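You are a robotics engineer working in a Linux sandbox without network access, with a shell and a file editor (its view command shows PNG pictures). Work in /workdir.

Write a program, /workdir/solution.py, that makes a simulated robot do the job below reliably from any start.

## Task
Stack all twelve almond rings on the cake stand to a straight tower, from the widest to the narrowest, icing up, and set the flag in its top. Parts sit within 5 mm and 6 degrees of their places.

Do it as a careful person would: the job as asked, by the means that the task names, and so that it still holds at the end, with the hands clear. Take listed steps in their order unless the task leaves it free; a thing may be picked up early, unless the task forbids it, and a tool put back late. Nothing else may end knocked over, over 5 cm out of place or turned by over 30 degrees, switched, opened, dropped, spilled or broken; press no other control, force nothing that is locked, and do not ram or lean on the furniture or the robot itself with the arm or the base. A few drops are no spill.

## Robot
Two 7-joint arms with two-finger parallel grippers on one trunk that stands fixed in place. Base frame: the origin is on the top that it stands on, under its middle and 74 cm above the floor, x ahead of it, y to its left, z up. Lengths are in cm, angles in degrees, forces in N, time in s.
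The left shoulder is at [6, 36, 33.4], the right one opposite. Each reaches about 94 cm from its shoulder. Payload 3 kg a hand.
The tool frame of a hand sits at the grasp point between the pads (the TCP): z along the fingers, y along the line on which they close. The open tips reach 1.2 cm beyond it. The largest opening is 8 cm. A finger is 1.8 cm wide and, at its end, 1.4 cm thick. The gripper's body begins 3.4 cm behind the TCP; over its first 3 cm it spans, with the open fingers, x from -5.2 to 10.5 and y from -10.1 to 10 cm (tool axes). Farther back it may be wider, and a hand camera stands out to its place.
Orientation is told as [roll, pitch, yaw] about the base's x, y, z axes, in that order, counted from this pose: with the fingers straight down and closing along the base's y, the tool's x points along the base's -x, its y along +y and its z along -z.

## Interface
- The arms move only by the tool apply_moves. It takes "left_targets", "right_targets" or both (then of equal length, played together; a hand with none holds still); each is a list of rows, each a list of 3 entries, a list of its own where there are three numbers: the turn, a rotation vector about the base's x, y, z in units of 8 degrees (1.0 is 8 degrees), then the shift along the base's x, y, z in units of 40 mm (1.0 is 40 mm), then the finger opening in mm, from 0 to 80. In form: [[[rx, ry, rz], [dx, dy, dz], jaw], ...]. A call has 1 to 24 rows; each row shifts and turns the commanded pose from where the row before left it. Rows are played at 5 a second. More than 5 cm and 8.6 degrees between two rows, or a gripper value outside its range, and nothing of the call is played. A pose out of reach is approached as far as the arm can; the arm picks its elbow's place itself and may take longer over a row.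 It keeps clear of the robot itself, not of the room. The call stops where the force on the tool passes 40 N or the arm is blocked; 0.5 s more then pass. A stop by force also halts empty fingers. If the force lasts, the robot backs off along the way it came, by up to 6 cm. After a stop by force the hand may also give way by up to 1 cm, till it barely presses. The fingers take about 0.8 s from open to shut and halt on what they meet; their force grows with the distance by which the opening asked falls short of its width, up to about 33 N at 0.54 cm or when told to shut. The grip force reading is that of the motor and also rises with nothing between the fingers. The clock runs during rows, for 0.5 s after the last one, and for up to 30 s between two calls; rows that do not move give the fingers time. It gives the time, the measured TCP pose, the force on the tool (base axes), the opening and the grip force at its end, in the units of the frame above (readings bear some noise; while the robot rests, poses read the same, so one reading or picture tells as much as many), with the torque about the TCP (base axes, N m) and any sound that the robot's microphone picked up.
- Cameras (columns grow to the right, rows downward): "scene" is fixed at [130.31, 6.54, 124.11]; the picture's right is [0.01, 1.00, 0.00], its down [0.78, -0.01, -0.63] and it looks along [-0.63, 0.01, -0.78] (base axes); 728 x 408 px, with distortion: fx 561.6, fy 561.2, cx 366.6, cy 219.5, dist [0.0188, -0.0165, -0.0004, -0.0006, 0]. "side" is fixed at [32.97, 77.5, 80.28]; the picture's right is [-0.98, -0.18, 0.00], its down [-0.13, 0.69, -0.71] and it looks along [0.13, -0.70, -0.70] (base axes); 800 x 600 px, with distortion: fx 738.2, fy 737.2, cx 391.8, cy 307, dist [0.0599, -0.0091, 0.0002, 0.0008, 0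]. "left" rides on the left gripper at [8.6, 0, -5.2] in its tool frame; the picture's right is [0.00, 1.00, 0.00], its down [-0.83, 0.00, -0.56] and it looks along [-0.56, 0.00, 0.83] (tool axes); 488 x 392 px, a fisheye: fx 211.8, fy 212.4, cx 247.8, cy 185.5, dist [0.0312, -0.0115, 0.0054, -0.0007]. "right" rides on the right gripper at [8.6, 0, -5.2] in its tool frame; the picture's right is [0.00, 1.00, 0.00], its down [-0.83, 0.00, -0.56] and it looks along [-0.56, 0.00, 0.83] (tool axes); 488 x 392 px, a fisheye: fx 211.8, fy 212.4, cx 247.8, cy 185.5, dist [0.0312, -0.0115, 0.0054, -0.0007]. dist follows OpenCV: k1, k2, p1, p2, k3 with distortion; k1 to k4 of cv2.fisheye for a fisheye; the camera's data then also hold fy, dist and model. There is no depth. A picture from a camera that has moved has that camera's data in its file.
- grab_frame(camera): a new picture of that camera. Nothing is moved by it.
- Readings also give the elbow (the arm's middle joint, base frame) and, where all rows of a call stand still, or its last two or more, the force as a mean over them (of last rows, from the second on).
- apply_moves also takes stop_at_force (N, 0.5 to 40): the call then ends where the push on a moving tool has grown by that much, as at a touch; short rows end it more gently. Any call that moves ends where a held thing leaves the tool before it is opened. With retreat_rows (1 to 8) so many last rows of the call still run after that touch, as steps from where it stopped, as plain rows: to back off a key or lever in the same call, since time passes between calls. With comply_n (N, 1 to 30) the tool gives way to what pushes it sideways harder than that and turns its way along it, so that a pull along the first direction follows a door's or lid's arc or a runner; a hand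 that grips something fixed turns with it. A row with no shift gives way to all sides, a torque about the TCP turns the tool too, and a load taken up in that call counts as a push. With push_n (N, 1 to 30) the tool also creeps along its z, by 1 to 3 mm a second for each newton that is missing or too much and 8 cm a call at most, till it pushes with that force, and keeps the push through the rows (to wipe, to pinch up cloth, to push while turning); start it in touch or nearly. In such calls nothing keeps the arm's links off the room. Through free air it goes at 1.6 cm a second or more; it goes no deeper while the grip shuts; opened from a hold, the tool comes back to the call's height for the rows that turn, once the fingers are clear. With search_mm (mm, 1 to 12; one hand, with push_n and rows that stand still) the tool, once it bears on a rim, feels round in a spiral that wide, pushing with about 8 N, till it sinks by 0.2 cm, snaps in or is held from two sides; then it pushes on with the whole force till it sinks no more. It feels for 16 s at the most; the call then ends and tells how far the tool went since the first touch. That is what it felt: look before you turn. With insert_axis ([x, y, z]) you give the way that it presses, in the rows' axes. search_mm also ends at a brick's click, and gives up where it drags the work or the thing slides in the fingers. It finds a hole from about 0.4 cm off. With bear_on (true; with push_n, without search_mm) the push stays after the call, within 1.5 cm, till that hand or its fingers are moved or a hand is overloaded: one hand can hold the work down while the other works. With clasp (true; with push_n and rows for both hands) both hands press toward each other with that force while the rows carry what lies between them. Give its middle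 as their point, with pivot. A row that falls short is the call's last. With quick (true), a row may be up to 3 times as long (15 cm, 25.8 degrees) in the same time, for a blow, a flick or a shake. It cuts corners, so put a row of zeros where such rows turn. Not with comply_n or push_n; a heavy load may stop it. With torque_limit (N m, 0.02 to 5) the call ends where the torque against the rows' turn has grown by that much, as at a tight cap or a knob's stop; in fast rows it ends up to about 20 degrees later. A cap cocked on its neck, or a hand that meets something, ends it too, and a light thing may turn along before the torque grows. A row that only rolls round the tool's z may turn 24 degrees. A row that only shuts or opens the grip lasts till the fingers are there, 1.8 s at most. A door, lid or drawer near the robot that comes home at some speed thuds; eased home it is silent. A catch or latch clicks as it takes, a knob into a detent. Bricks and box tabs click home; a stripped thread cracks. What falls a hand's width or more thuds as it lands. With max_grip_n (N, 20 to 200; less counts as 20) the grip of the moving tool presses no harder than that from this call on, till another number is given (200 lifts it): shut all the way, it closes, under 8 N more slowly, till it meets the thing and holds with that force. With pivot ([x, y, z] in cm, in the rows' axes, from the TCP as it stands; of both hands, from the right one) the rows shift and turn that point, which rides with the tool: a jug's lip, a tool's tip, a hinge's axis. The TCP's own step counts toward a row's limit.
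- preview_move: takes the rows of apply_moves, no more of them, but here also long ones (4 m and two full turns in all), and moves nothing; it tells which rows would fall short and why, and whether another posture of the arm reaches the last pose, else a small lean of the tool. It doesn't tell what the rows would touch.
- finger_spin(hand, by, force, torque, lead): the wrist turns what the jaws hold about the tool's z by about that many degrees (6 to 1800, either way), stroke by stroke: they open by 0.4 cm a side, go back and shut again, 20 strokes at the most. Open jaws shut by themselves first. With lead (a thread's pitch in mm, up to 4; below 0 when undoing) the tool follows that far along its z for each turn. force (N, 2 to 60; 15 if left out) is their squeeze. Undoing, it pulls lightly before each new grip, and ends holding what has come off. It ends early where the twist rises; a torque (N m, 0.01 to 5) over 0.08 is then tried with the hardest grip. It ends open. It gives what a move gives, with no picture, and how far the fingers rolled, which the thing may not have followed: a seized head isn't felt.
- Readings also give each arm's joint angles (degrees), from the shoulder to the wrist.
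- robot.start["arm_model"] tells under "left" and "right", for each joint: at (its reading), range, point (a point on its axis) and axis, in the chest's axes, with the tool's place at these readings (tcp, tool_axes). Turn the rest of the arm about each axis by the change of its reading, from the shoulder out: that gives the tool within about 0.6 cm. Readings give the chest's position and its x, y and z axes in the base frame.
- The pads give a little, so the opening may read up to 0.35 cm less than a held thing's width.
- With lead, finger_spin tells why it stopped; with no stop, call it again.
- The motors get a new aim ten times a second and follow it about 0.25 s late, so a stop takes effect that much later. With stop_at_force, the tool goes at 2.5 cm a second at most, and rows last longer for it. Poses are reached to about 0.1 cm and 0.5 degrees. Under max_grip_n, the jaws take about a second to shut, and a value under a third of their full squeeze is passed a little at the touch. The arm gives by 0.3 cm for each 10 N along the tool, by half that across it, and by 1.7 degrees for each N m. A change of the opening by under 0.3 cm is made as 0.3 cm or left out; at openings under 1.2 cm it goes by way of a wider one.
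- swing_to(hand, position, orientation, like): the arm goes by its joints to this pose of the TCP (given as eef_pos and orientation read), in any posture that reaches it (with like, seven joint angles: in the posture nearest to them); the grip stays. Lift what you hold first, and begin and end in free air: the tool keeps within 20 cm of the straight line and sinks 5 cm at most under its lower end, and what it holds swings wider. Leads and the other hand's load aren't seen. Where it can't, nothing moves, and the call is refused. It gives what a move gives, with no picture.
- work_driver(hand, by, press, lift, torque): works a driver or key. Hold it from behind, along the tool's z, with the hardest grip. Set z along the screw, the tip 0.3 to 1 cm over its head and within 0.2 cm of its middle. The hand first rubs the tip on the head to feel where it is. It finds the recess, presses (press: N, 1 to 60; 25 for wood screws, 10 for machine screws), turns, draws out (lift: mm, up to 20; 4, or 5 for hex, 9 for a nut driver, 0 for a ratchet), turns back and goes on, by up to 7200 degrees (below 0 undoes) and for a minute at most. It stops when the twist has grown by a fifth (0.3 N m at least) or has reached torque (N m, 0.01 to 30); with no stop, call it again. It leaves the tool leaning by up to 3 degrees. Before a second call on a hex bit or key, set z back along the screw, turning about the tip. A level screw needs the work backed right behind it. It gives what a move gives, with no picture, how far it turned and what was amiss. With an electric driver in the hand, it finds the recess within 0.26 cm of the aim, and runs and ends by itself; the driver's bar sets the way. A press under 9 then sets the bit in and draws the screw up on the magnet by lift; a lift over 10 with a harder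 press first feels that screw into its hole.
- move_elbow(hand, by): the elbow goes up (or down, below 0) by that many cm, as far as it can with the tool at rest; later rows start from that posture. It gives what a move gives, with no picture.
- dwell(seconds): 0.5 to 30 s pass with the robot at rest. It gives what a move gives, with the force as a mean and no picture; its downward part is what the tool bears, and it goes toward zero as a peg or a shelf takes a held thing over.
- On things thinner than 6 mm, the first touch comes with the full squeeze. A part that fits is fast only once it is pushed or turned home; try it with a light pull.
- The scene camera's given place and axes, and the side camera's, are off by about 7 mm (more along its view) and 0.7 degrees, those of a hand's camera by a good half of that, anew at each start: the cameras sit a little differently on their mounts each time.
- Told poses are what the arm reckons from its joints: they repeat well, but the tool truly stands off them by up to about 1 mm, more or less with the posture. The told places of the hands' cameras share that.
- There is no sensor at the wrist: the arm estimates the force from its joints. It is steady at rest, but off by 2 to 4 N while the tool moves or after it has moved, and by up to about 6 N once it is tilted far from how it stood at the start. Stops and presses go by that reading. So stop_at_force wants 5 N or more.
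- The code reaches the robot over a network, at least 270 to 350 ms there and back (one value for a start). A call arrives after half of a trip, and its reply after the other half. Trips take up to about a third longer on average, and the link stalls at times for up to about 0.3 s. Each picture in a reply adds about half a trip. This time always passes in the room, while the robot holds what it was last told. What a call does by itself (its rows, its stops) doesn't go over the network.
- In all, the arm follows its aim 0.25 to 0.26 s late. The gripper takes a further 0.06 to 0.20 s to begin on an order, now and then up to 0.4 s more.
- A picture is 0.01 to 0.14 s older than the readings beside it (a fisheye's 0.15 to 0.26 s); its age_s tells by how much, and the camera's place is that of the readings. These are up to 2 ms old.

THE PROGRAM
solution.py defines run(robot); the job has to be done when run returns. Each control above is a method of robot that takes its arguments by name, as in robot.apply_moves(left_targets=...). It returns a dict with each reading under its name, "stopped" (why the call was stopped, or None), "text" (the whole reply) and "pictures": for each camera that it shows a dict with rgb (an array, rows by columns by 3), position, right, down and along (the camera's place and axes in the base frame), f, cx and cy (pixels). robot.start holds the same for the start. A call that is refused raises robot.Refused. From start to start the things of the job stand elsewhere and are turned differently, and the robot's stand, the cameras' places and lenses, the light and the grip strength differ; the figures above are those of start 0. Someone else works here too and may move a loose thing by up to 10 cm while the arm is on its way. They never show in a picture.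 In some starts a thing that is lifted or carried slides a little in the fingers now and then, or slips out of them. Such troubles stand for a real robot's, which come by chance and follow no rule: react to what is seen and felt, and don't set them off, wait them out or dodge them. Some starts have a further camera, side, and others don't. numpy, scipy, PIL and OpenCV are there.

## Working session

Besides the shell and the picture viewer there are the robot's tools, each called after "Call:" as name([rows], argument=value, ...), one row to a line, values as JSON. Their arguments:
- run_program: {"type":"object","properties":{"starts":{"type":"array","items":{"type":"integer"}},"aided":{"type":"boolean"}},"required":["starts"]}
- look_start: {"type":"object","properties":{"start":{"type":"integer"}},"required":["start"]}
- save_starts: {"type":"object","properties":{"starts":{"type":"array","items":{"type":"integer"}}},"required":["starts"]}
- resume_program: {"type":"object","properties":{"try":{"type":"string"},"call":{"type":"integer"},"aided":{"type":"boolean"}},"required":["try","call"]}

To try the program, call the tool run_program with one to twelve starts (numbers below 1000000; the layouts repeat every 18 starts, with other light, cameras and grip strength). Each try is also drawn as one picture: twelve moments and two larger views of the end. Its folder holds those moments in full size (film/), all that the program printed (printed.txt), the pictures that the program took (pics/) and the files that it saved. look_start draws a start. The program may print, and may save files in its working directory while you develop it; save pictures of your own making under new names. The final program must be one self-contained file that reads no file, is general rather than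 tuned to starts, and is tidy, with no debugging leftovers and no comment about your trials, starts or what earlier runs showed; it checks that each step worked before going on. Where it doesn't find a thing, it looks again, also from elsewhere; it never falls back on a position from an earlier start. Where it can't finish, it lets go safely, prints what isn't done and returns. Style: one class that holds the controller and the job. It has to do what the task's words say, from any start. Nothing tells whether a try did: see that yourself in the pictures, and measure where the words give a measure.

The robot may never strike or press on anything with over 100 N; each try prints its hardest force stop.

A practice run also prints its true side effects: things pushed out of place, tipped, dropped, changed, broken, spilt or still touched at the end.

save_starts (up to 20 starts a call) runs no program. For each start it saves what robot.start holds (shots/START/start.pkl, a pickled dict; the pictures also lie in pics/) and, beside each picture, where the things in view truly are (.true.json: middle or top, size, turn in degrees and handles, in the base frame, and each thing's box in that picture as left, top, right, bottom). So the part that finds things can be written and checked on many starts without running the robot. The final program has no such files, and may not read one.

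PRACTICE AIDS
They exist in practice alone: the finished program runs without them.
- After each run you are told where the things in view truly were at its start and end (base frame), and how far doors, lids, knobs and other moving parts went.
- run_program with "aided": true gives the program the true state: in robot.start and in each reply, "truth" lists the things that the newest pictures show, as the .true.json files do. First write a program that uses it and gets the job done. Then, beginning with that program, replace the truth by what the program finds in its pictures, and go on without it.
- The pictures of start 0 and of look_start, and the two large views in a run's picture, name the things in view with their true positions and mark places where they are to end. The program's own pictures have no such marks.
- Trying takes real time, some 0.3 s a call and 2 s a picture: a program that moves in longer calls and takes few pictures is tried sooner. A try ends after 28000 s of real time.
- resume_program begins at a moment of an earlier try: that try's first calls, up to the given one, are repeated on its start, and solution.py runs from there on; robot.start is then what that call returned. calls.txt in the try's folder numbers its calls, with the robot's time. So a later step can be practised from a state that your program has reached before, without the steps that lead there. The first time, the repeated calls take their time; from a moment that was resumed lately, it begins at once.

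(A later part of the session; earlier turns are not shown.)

```bash
cd /workdir; ls; ls dev runs; cat dev/mk.sh; cat dev/p1_vision.py
```

```text
dev
my
pics
runs
shots
solution.py
start0
dev:
base.py
e10.py
e11.py
e12.py
e9.py
geo.py
mk.sh
p1_vision.py
p2_job.py
p3_dev.py
show.py
t1.py
t10.py
t11.py
t12.py
t13.py
t14.py
t15.py
t16.py
t17.py
t18.py
t19.py
t2.py
t3.py
t4.py
t5.py
t6.py
t7.py
t8.py
t9.py
x3.npy

runs:
002_start0
003_start0
004_start0
005_start0
006_start0
007_start0
008_start0
009_start0
010_start1
010_start12
010_start14
010_start2
010_start4
010_start7
011_start1
011_start12
011_start14
011_start4
012_start1
013_start1
014_start1
015_start1
016_start1
017_start1
018_start1
019_start1
020_start1
020_start3
020_start5
#!/bin/bash
cd /workdir/dev
if [ "$1" = final ]; then cat p1_vision.py p2_job.py > ../solution.py; else cat p1_vision.py p2_job.py p3_dev.py $1 > ../solution.py; fi
python3 -c "import ast;ast.parse(open('/workdir/solution.py').read())" && wc -l ../solution.py
"""Stacks twelve almond rings on the cake stand and sets the flag in the top.

All things are measured with a hand camera: a ring by its zigzag of icing, the
stand by its two blue circles, the flag by its marzipan foot and its cross.
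Lengths are in cm and angles in degrees; a pose is a 4 x 4 matrix in the base frame.
"""
from contextlib import suppress
from functools import lru_cache
from itertools import product
from types import SimpleNamespace

import cv2
import numpy as np
from scipy.ndimage import maximum_filter1d
from scipy.spatial.transform import Rotation

# Rings. The frame of a ring lies in its middle, with z toward the icing.
DIAMETERS = [round(14.0 - 0.8 * k, 1) for k in range(12)]
RING_HEIGHT = 1.3
WALL = 1.6
TRAY_FLOOR = 0.4
TRAY_RIM = 1.3
ICING_PITCH = 1.85
# Half a tooth of icing, from its inner tip outward: radius from the ring's edge, and height.
ICING_RADIUS = [-1.07, -0.975, -0.62, -0.235, 0.0, 0.02, 0.0]
ICING_HEIGHT = [0.655, 0.655, 0.655, 0.54, 0.23, -0.2, -0.35]
TOOTH_SAMPLES = 12

# Cake stand. Its frame lies in the middle of its top.
STAND_RADIUS = 9.5
STAND_TOP = 3.4
STAND_CIRCLES = (7.41, 9.01)

# Flag. Its frame lies in the middle of the marzipan, with z up the stick and x along the cloth.
MARZIPAN_RADIUS = 1.56
MARZIPAN_HALF_HEIGHT = 1.1
MARZIPAN_ROUNDING = 0.62
PEG_TIP = 1.57
PEG_SINKS = 1.0
STICK_TOP = 6.03
CLOTH_X = (0.15, 4.9)
CLOTH_Z = (2.8, 5.75)
FLAG_HEIGHT = TRAY_FLOOR + PEG_TIP
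FLAG = "flag"

# Hand, in the tool frame.
TOOL_DOWN = np.diag([-1.0, 1.0, -1.0])
FINGER_TIP = 1.2
FINGER_HALF_WIDTH = 0.9
FINGER_THICKNESS = 1.4
PALM = -3.4
CAMERA = np.array([8.6, 0.0, -5.2])
CAMERA_AXIS = np.array([-0.56, 0.0, 0.83])
SIDES = ("left", "right")

# Handling.
WIDEST_HELD_OUTSIDE = 6.8
GRIP_FORCE = 8.0
PAD_STIFFNESS = 60.0
TIP_ROOM = 0.2
HOVER = 1.5
OVERLOOK = 9.0
SIDE_ROOM = 2.5
HEAD_ROOM = 1.3
PLACE_TOLERANCE = 0.33
MOST_SETBACKS = 6

# Scores from which a thing counts as seen.
RING_SEEN = 0.8
RING_FOLLOWED = 0.65
STAND_SEEN = 0.7
STAND_FOLLOWED = 0.5
CLOTH_SEEN = 0.12

MAP_CELL = 0.125
UP = np.array([0.0, 0.0, 1.0])


# ---------------------------------------------------------------- geometry

def turn(vector):
    """Rotation matrix of a rotation vector in degrees."""
    return Rotation.from_rotvec(vector, degrees=True).as_matrix()


def turn_between(start, end):
    """Rotation vector in degrees that takes one rotation matrix to another."""
    return Rotation.from_matrix(end @ start.T).as_rotvec(degrees=True)


def frame(position=(0, 0, 0), rotation=np.eye(3)):
    pose = np.eye(4)
    pose[:3, :3], pose[:3, 3] = rotation, position
    return pose


def shifted(pose, shift):
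    return frame(pose[:3, 3] + shift, pose[:3, :3])


def backed(pose, distance):
    """A tool pose drawn back along its fingers."""
    return pose @ frame(-UP * distance)


def tipped(pose, angles):
    """The pose tipped by each of these angles, toward all sides."""
    return [pose @ frame(rotation=turn(heading(direction) * angle))
            for angle in angles for direction in np.arange(0, 360, 600 / max(angle, 1))]


def placed(pose, points):
    return points @ pose[:3, :3].T + pose[:3, 3]


def heading(angle):
    """Level unit vectors at these angles from the x axis."""
    angle = np.radians(angle)
    return np.stack([np.cos(angle), np.sin(angle), np.zeros_like(angle)], -1)


def bearing(vector):
    return np.degrees(np.arctan2(vector[1], vector[0]))


def wrapped(angle):
    return (angle + 180) % 360 - 180


def unit(vectors):
    return vectors / (np.linalg.norm(vectors, axis=-1, keepdims=True) + 1e-12)


def tilt_of(pose):
    return np.degrees(np.arccos(np.clip(pose[2, 2], -1, 1)))


def levelled(pose):
    """The pose with its z axis turned upright by the shortest way."""
    return frame(pose[:3, 3], turn(unit(np.cross(pose[:3, 2], UP)) * tilt_of(pose)) @ pose[:3, :3])


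def level_distance(a, b):
    return np.linalg.norm(a[:2, 3] - b[:2, 3])


def grid(*values):
    return np.array(list(product(*values)), float)


# ---------------------------------------------------------------- pictures

def blurred(image, sigma):
    return cv2.GaussianBlur(image, (0, 0), sigma)


def make_view(picture, tool, opening):
    """A hand camera's picture with maps of its white lines on brown, its blue lines on white and its colours."""
    red, green, blue = (picture["rgb"][..., k].astype(np.float32) for k in range(3))
    disc = cv2.getStructuringElement(cv2.MORPH_ELLIPSE, (9, 9))
    light = blurred(red, 3) + 15
    warmth = blurred((red - blue) / (red + 10), 0.7)
    brown = np.clip((cv2.morphologyEx(warmth, cv2.MORPH_CLOSE, disc) - 0.05) / 0.15, 0, 1)
    white = np.clip((0.45 - cv2.morphologyEx(warmth, cv2.MORPH_CLOSE, disc)) / 0.15, 0, 1)
    pale = (blue - 0.4 * red) / 0.6
    icing = 2 * brown * (blurred(pale, 0.8) - blurred(pale, 2)) / light
    circles = 2 * white * (blurred(red, 2.5) - blurred(red, 1)) / light
    red, green, blue = (blurred(channel, 0.7) for channel in (red, green, blue))
    total = red + green + blue + 20
    rosiness = red + blue - 2 * green
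    pink = (rosiness > 0.11 * total) & (blue - green > -0.05 * total) & (red > blue)
    pink &= rosiness > 0.5 * cv2.dilate(rosiness * pink, np.ones((7, 7)))
    view = SimpleNamespace(
        told_centre=np.array(picture["position"], float),
        told_axes=np.array([picture["right"], picture["down"], picture["along"]], float),
        focal=np.array([picture["f"], picture["fy"]]), middle=np.array([picture["cx"], picture["cy"]]),
        distortion=np.array(picture["dist"], float), size=np.array(red.shape[::-1]), tool=tool, opening=opening,
        icing=icing, circles=circles, red=red,
        pink=cv2.morphologyEx(pink.astype(np.uint8), cv2.MORPH_OPEN, np.ones((3, 3))),
        blueness=(blue - red) / total, yellowness=(2 * green - red - blue) / total)
    return mounted(view, np.zeros(6))


def mounted(view, mount):
    """Corrects a view for how the camera sits on its mount (a turn and a shift in its own axes)."""
    view.centre = view.told_centre + mount[3:] @ view.told_axes
    view.axes = turn(mount[:3]).T @ view.told_axes
    return view


def project(view, points):
    local = (points - view.centre) @ view.axes.T
    off_axis = np.hypot(local[..., 0], local[..., 1]) + 1e-9
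    angle = np.minimum(np.arctan2(off_axis, local[..., 2]), 1.6)
    bent = angle * np.polyval(np.r_[view.distortion[::-1], 1], angle ** 2)
    return local[..., :2] * (bent / off_axis)[..., None] * view.focal + view.middle


def ray(view, pixel):
    plane = (np.asarray(pixel, float) - view.middle) / view.focal
    bent = angle = np.linalg.norm(plane)
    for _ in range(6):
        angle = bent / np.polyval(np.r_[view.distortion[::-1], 1], angle ** 2)
    return np.r_[unit(plane) * np.sin(angle), np.cos(angle)] @ view.axes


def lookup(image, pixels):
    """Interpolated values of an image at a two-dimensional array of pixels."""
    return cv2.remap(image, pixels.astype(np.float32), None, cv2.INTER_LINEAR)


def in_picture(view, pixels, border=4):
    inside = ((pixels >= border) & (pixels < view.size - border)).all(-1)
    return inside & (np.linalg.norm(pixels - view.middle, axis=-1) < 0.485 * view.size[0] - border)


def in_sight(view, points, screens=()):
    """Which points show in the picture, hidden neither by the hand nor by the (diameter, pose) rings."""
    seen = in_picture(view, project(view, points))
    to_tool = np.linalg.inv(view.tool)
    eye = placed(to_tool, view.centre)
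    sight = placed(to_tool, points) - eye + 1e-9
    half = view.opening / 2
    boxes = [((-6, -10.5, -15), (2.4, 10.5, PALM + 0.2))]
    for side in (-1, 1):
        boxes.append(((-1, side * (half - 0.05), -1.2), (1, side * (half + 1.55), 1.3)))
        boxes.append(((-1.2, side * (half + 0.5), PALM), (1.2, side * (half + 2.9), -0.6)))
    for box in boxes:
        cuts = (np.array(box)[:, None] - eye) / sight
        enter, leave = cuts.min(0).max(-1), cuts.max(0).min(-1)
        seen &= (enter > leave) | (enter > 1) | (leave < 0)
    for diameter, pose in screens:
        to_ring = np.linalg.inv(pose)
        eye = placed(to_ring, view.centre)
        sight = placed(to_ring, points) - eye
        for height in (-0.45, 0.0, 0.5):
            share = (height - eye[2]) / (sight[:, 2] + 1e-9)
            radius = np.linalg.norm(eye[:2] + share[:, None] * sight[:, :2], axis=1)
            seen &= (share < 0) | (share > 1) | (abs(radius - (diameter - WALL) / 2) > WALL / 2 + 0.05)
    return seen


def plane_map(view, image, plane, half_span):
    """The image as it looks on a square of the plane's x and y; nil where that is out of the picture."""
    steps = np.arange(-round(half_span / MAP_CELL), round(half_span / MAP_CELL) + 1) * MAP_CELL
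    x, y = np.meshgrid(steps, steps)
    pixels = project(view, placed(plane, np.stack([x, y, np.zeros_like(x)], -1)))
    return lookup(image, pixels) * in_picture(view, pixels), steps


# ---------------------------------------------------------------- line patterns: icing and circles

def teeth_of(diameter):
    return round(np.pi * diameter / ICING_PITCH)


@lru_cache(None)
def icing_pattern(diameter):
    """Points along a ring's icing, with the points halfway between its lines as 'blank'."""
    teeth = teeth_of(diameter)
    knots = np.linspace(0, 0.5, len(ICING_RADIUS))

    def curve(phase):
        fold = abs(phase % 1 - 0.5)
        radius = diameter / 2 + np.interp(fold, knots, ICING_RADIUS)
        return radius[:, None] * heading(phase * 360 / teeth) + np.interp(fold, knots, ICING_HEIGHT)[:, None] * UP

    phase = (np.arange(teeth * TOOTH_SAMPLES) + 0.5) / TOOTH_SAMPLES
    points = curve(phase)
    outward = heading(phase * 360 / teeth)
    normals = unit(points - outward * (diameter - WALL) / 2 + points[:, 2:] * UP)
    gap = np.where(abs(phase % 1 - 0.5) < 0.25, np.round(phase), np.floor(phase) + 0.5)
    blank = np.linalg.norm(points[:, :2], axis=1)[:, None] * heading(gap * 360 / teeth) + points[:, 2:] * UP
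    return SimpleNamespace(image="icing", points=points, tangents=unit(curve(phase + 0.01) - points),
                           normals=normals, blank=blank, group=np.floor(phase).astype(int))


@lru_cache(None)
def stand_pattern():
    angles = np.tile(np.arange(0.0, 360, 3), 2)
    radii = np.repeat(STAND_CIRCLES, len(angles) // 2)[:, None]
    return SimpleNamespace(image="circles", points=radii * heading(angles), tangents=heading(angles + 90),
                           normals=np.tile(UP, (len(angles), 1)), blank=np.mean(STAND_CIRCLES) * heading(angles),
                           group=(angles // 15).astype(int))


def facing(view, pattern, pose, screens):
    points = placed(pose, pattern.points)
    toward = (unit(view.centre - points) * (pattern.normals @ pose[:3, :3].T)).sum(1)
    return np.flatnonzero((toward > 0.25) & in_sight(view, points, screens))


def trace(view, pattern, pose, reach, screens=()):
    """Looks across the pattern's lines for their crests: the points that found one, its pixel and direction."""
    index = facing(view, pattern, pose, screens)
    if not len(index):
        return np.zeros((0, 3)), np.zeros((0, 2)), np.zeros((0, 2))
    points = placed(pose, pattern.points[index])
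    pixels = project(view, points)
    across = unit(project(view, points + 0.02 * pattern.tangents[index] @ pose[:3, :3].T) - pixels)[:, ::-1] * [1, -1]
    offsets = np.arange(-reach, reach + 0.1, 0.5)
    profile = lookup(getattr(view, pattern.image), pixels[:, None] + offsets[:, None] * across[:, None])
    crest = np.argmax(profile * (1 - 0.3 * (offsets / reach) ** 2), 1).clip(1, len(offsets) - 2)
    before, top, after = (profile[np.arange(len(index)), crest + k] for k in (-1, 0, 1))
    bend = np.maximum(2 * top - before - after, 1e-6)
    found = (top > 0.07) & (abs(after - before) < 3 * bend)
    pixels += (offsets[crest] + 0.25 * (after - before) / bend)[:, None] * across
    return pattern.points[index][found], pixels[found], across[found]


def misfit(view, points, pixels, across):
    """Distances in pixels of points from their crests, and how they change as the points move."""
    now = project(view, points)
    slopes = [((project(view, points + 1e-3 * axis) - now) * across).sum(1) * 1e3 for axis in np.eye(3)]
    return ((now - pixels) * across).sum(1), np.stack(slopes, 1)


def motion_slopes(slopes, levers, rotation):
    """Slopes for a turn in degrees and a shift, both in the axes of the given rotation."""
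    return np.hstack([np.radians(np.cross(levers, slopes)) @ rotation, slopes @ rotation])


def robust_step(errors, slopes, drift, spread, scale):
    """Least-squares step that discounts stray errors and keeps the drift within its spread."""
    step = np.zeros(len(spread))
    stiffness = (0.7 / np.asarray(spread)) ** 2
    for _ in range(4):
        weighted = slopes.T / (1 + ((errors + slopes @ step) / scale) ** 2)
        step = -np.linalg.solve(weighted @ slopes + np.diag(stiffness), weighted @ errors + stiffness * drift)
    return step


def fit_pose(view, pattern, guess, spread, screens=()):
    """Moves a pose till the pattern's lines lie on their crests in the picture."""
    pose = guess
    for reach in (4, 3, 2, 1.5, 1.5):
        local, pixels, across = trace(view, pattern, pose, reach, screens)
        if len(local) < 12:
            break
        points = placed(pose, local)
        errors, slopes = misfit(view, points, pixels, across)
        moved = np.linalg.inv(guess) @ pose
        drift = np.r_[turn_between(np.eye(3), moved[:3, :3]), moved[:3, 3]]
        step = robust_step(errors, motion_slopes(slopes, points - pose[:3, 3], pose[:3, :3]), drift, spread, reach / 3)
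        pose = pose @ frame(step[3:], turn(step[:3]))
    return pose


def match(view, pattern, pose, screens=(), least_shown=0.2):
    """The share of the pattern's lines that stands out, from -1 to 1; nil where too little of it is in sight."""
    index = facing(view, pattern, pose, screens)
    groups = np.bincount(pattern.group[index], minlength=pattern.group.max() + 1) >= 4
    if groups.sum() < max(3, least_shown * len(groups)):
        return 0.0
    pixels = project(view, placed(pose, np.stack([pattern.points[index], pattern.blank[index]])))
    line, blank = lookup(getattr(view, pattern.image), pixels)
    return float(np.clip((line - blank) / 0.04, -1, 1).mean())


def peaks(response, steps, count, border):
    """The strongest local maxima of a map that keep a distance from its border, as (size, x, y, value)."""
    within = abs(steps) <= steps[-1] - border
    size = (abs(response) * within * within[:, None]).astype(np.float32)
    rows, columns = np.nonzero((size >= cv2.dilate(size, np.ones((9, 9)))) & (size > 0))
    order = np.argsort(-size[rows, columns])[:count]
    return [(size[r, c], steps[c], steps[r], response[r, c]) for r, c in zip(rows[order], columns[order])]


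def polar_cells(radius):
    steps = np.arange(-round(radius / MAP_CELL), round(radius / MAP_CELL) + 1) * MAP_CELL
    return np.hypot(steps, steps[:, None]), np.arctan2(steps[:, None], steps)


def correlate(image, kernel):
    kernel = (kernel / abs(kernel).sum()).astype(np.float32)
    return cv2.filter2D(image.astype(np.float32), -1, kernel, borderType=cv2.BORDER_CONSTANT)


def ring_guesses(icing_map, steps, plane, diameter, count):
    """Poses on a plane where the icing has this ring's number of teeth, as (strength, pose)."""
    teeth = teeth_of(diameter)
    radius, angle = polar_cells(diameter / 2)
    inward = radius - diameter / 2
    weight = np.cos(np.interp(inward, ICING_RADIUS[:5], np.arange(5) * np.pi / 6)) * (inward > -1.2) * (inward < -0.1)
    response = (correlate(icing_map, weight * np.cos(teeth * angle))
                + 1j * correlate(icing_map, weight * np.sin(teeth * angle)))
    return [(size, plane @ frame((x, y, -ICING_HEIGHT[0]), turn(UP * np.angle(-value, deg=True) / teeth)))
            for size, x, y, value in peaks(response, steps, count, diameter / 2)]


def fit_ring(view, diameter, guess, screens=(), least_shown=0.2):
    """How well a ring matches near a guess, and its pose."""
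    pattern = icing_pattern(diameter)
    pose = fit_pose(view, pattern, guess, (15, 15, 20, 2, 2, 1), screens)
    return match(view, pattern, pose, screens, least_shown), pose


def find_ring(view, diameter, around, span, screens=(), least_shown=0.2):
    """Searches for a ring within a span of each of the given poses, in their planes."""
    guesses = []
    for pose in around:
        plane = pose @ frame(UP * ICING_HEIGHT[0])
        guesses += ring_guesses(*plane_map(view, view.icing, plane, diameter / 2 + span), plane, diameter, 2)
    guesses.sort(key=lambda guess: -guess[0])
    fits = [fit_ring(view, diameter, pose, screens, least_shown) for _, pose in guesses[:2 + len(around) // 4]]
    return max(fits, key=lambda fit: fit[0], default=(0.0, None))


def fit_stand(view, guess, screens=(), height_spread=0.005):
    pose = fit_pose(view, stand_pattern(), guess, (0.001, 0.001, 0.001, 2, 2, height_spread), screens)
    return match(view, stand_pattern(), pose, screens), pose


def find_stand(view, middle, span):
    plane = frame((middle[0], middle[1], STAND_TOP))
    circle_map, steps = plane_map(view, view.circles, plane, span + STAND_RADIUS)
    radius, _ = polar_cells(STAND_RADIUS)
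    lines, gap = (sum(np.exp(-((radius - r) / 0.2) ** 2) for r in radii)
                  for radii in (STAND_CIRCLES, [np.mean(STAND_CIRCLES)]))
    response = np.maximum(correlate(circle_map, lines - 2 * gap), 0)
    fits = [fit_stand(view, shifted(plane, (x, y, 0)), height_spread=1)
            for _, x, y, _ in peaks(response, steps, 3, STAND_RADIUS)]
    return max(fits, key=lambda fit: fit[0], default=(0.0, None))


def fit_mount(mount, bodies, sightings):
    """Camera mount that makes (view, body, traced lines) sightings of the bodies agree with one another."""
    bodies = list(bodies)
    spread = np.r_[[1.0] * 3, [0.7] * 3, np.tile((3, 3, 20, 2, 2, 1), len(bodies))]
    for scale in (6, 3, 1, 0.6, 0.5):
        errors, slopes = [], []
        for view, body, (local, pixels, across) in sightings:
            points = placed(bodies[body], local)
            error, slope = misfit(mounted(view, mount), points, pixels, across)
            row = np.zeros((len(error), len(spread)))
            row[:, :6] = -motion_slopes(slope, points - view.centre, view.told_axes.T)
            row[:, 6 + 6 * body:12 + 6 * body] = motion_slopes(slope, points - bodies[body][:3, 3], bodies[body][:3, :3])
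            errors.append(error)
            slopes.append(row)
        drift = np.r_[mount, np.zeros(len(spread) - 6)]
        step = robust_step(np.concatenate(errors), np.vstack(slopes), drift, spread, scale).reshape(-1, 6)
        mount = mount + step[0]
        bodies = [pose @ frame(move[3:], turn(move[:3])) for pose, move in zip(bodies, step[1:])]
    return mount, bodies, float(np.median(abs(np.concatenate(errors))))


# ---------------------------------------------------------------- the flag

OUTLINE_DIRECTIONS = heading(np.arange(0.0, 360, 15))[:, :2]


@lru_cache(None)
def marzipan_surface():
    arc = heading(np.arange(-90.0, 91, 15) + 1e-6)
    radius = MARZIPAN_RADIUS - MARZIPAN_ROUNDING * (1 - arc[:, 0])
    height = np.sign(arc[:, 1]) * (MARZIPAN_HALF_HEIGHT - MARZIPAN_ROUNDING) + MARZIPAN_ROUNDING * arc[:, 1]
    return (radius[:, None, None] * heading(np.arange(0.0, 360, 10)) + height[:, None, None] * UP).reshape(-1, 3)


def pink_blobs(view):
    """Round pink patches that lie wholly in the picture, as (rough middle in space, outline)."""
    count, labels = cv2.connectedComponents(cv2.dilate(view.pink, np.ones((11, 11))))
    blobs = []
    for label in range(1, count):
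        pixels = np.argwhere(labels * view.pink == label)[:, ::-1]
        if len(pixels) < 60 or not in_picture(view, pixels, 2).all():
            continue
        outline = (pixels @ OUTLINE_DIRECTIONS.T).max(0) + 0.3
        widths = outline[:12] + outline[12:]
        if widths.min() < 0.6 * widths.max() or len(pixels) < 0.55 * widths.mean() ** 2:
            continue
        middle = OUTLINE_DIRECTIONS.T @ outline / 12
        rims = [ray(view, middle + direction * widths[k % 12] / 2) for k, direction in enumerate(OUTLINE_DIRECTIONS)]
        sine = np.linalg.norm(np.cross(rims, ray(view, middle)), axis=1).mean()
        blobs.append((view.centre + ray(view, middle) * MARZIPAN_RADIUS / sine, outline))
    return blobs


def fit_marzipan(outlines, guess, spread):
    """Shifts the flag's pose till the marzipan has these (view, outline); also gives the error in pixels."""
    def errors_at(pose):
        points = placed(pose, marzipan_surface())
        return np.concatenate([(project(view, points) @ OUTLINE_DIRECTIONS.T).max(0) - outline
                               for view, outline in outlines])

    pose = guess
    for scale in (8, 3, 1, 0.7, 0.7):
        errors = errors_at(pose)
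        slopes = np.stack([(errors_at(shifted(pose, 0.01 * axis)) - errors) / 0.01 for axis in np.eye(3)], 1)
        pose = shifted(pose, robust_step(errors, slopes, pose[:3, 3] - guess[:3, 3], spread, scale))
    return pose, float(np.median(abs(errors_at(pose))))


@lru_cache(None)
def cloth_points():
    """Points on the blue fields of the cloth, on its yellow cross and just outside it."""
    def on_cloth(shares):
        return np.stack([CLOTH_X[0] + shares[:, 0] * np.ptp(CLOTH_X), np.zeros(len(shares)),
                         CLOTH_Z[0] + shares[:, 1] * np.ptp(CLOTH_Z)], 1)

    fields = grid((0.05, 0.25, 0.5, 0.72, 0.95), (0.08, 0.31, 0.69, 0.92))
    cross = np.vstack([grid((0.1, 0.6, 0.9), [0.5]), grid([0.375], (0.15, 0.5, 0.85))])
    outside = np.vstack([grid((0.1, 0.6, 0.9), (-0.15, 1.15)), grid((-0.13, 1.1), (0.2, 0.8))])
    return on_cloth(fields), on_cloth(cross), on_cloth(outside)


def cloth_scores(views, position, rotations):
    """How like the flag's cloth the pictures look for each of these rotations, from about 0 to 1."""
    scores = np.zeros(len(rotations))
    for view in views:
        blue = np.clip((view.blueness + 0.02) / 0.14, 0, 1)
        yellow = np.clip(view.yellowness / 0.1, 0, 1)
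        fields, cross, outside = (project(view, position + np.einsum("rij,pj->rpi", rotations, points))
                                  for points in cloth_points())
        scores += (lookup(blue, fields).mean(1) + 0.5 * lookup(yellow - blue, cross).mean(1)
                   - 0.5 * lookup(blue, outside).mean(1))
    return scores / (1.5 * len(views))


def fit_cloth(views, position, upright):
    """The flag's rotation about its marzipan, among upright ones or all, and its score."""
    if upright:
        rotations = turn(np.arange(0.0, 360)[:, None] * UP)
    else:
        rotations = Rotation.random(30000, random_state=0).as_matrix()
    scores = cloth_scores(views, position, rotations)
    for step in () if upright else (4, 2, 1):
        nudges = turn(grid(*[np.arange(-2, 3) * step] * 3))
        rotations = (nudges[:, None] @ rotations[np.argsort(-scores)[:12]]).reshape(-1, 3, 3)
        scores = cloth_scores(views, position, rotations)
    return rotations[np.argmax(scores)], float(scores.max())
```

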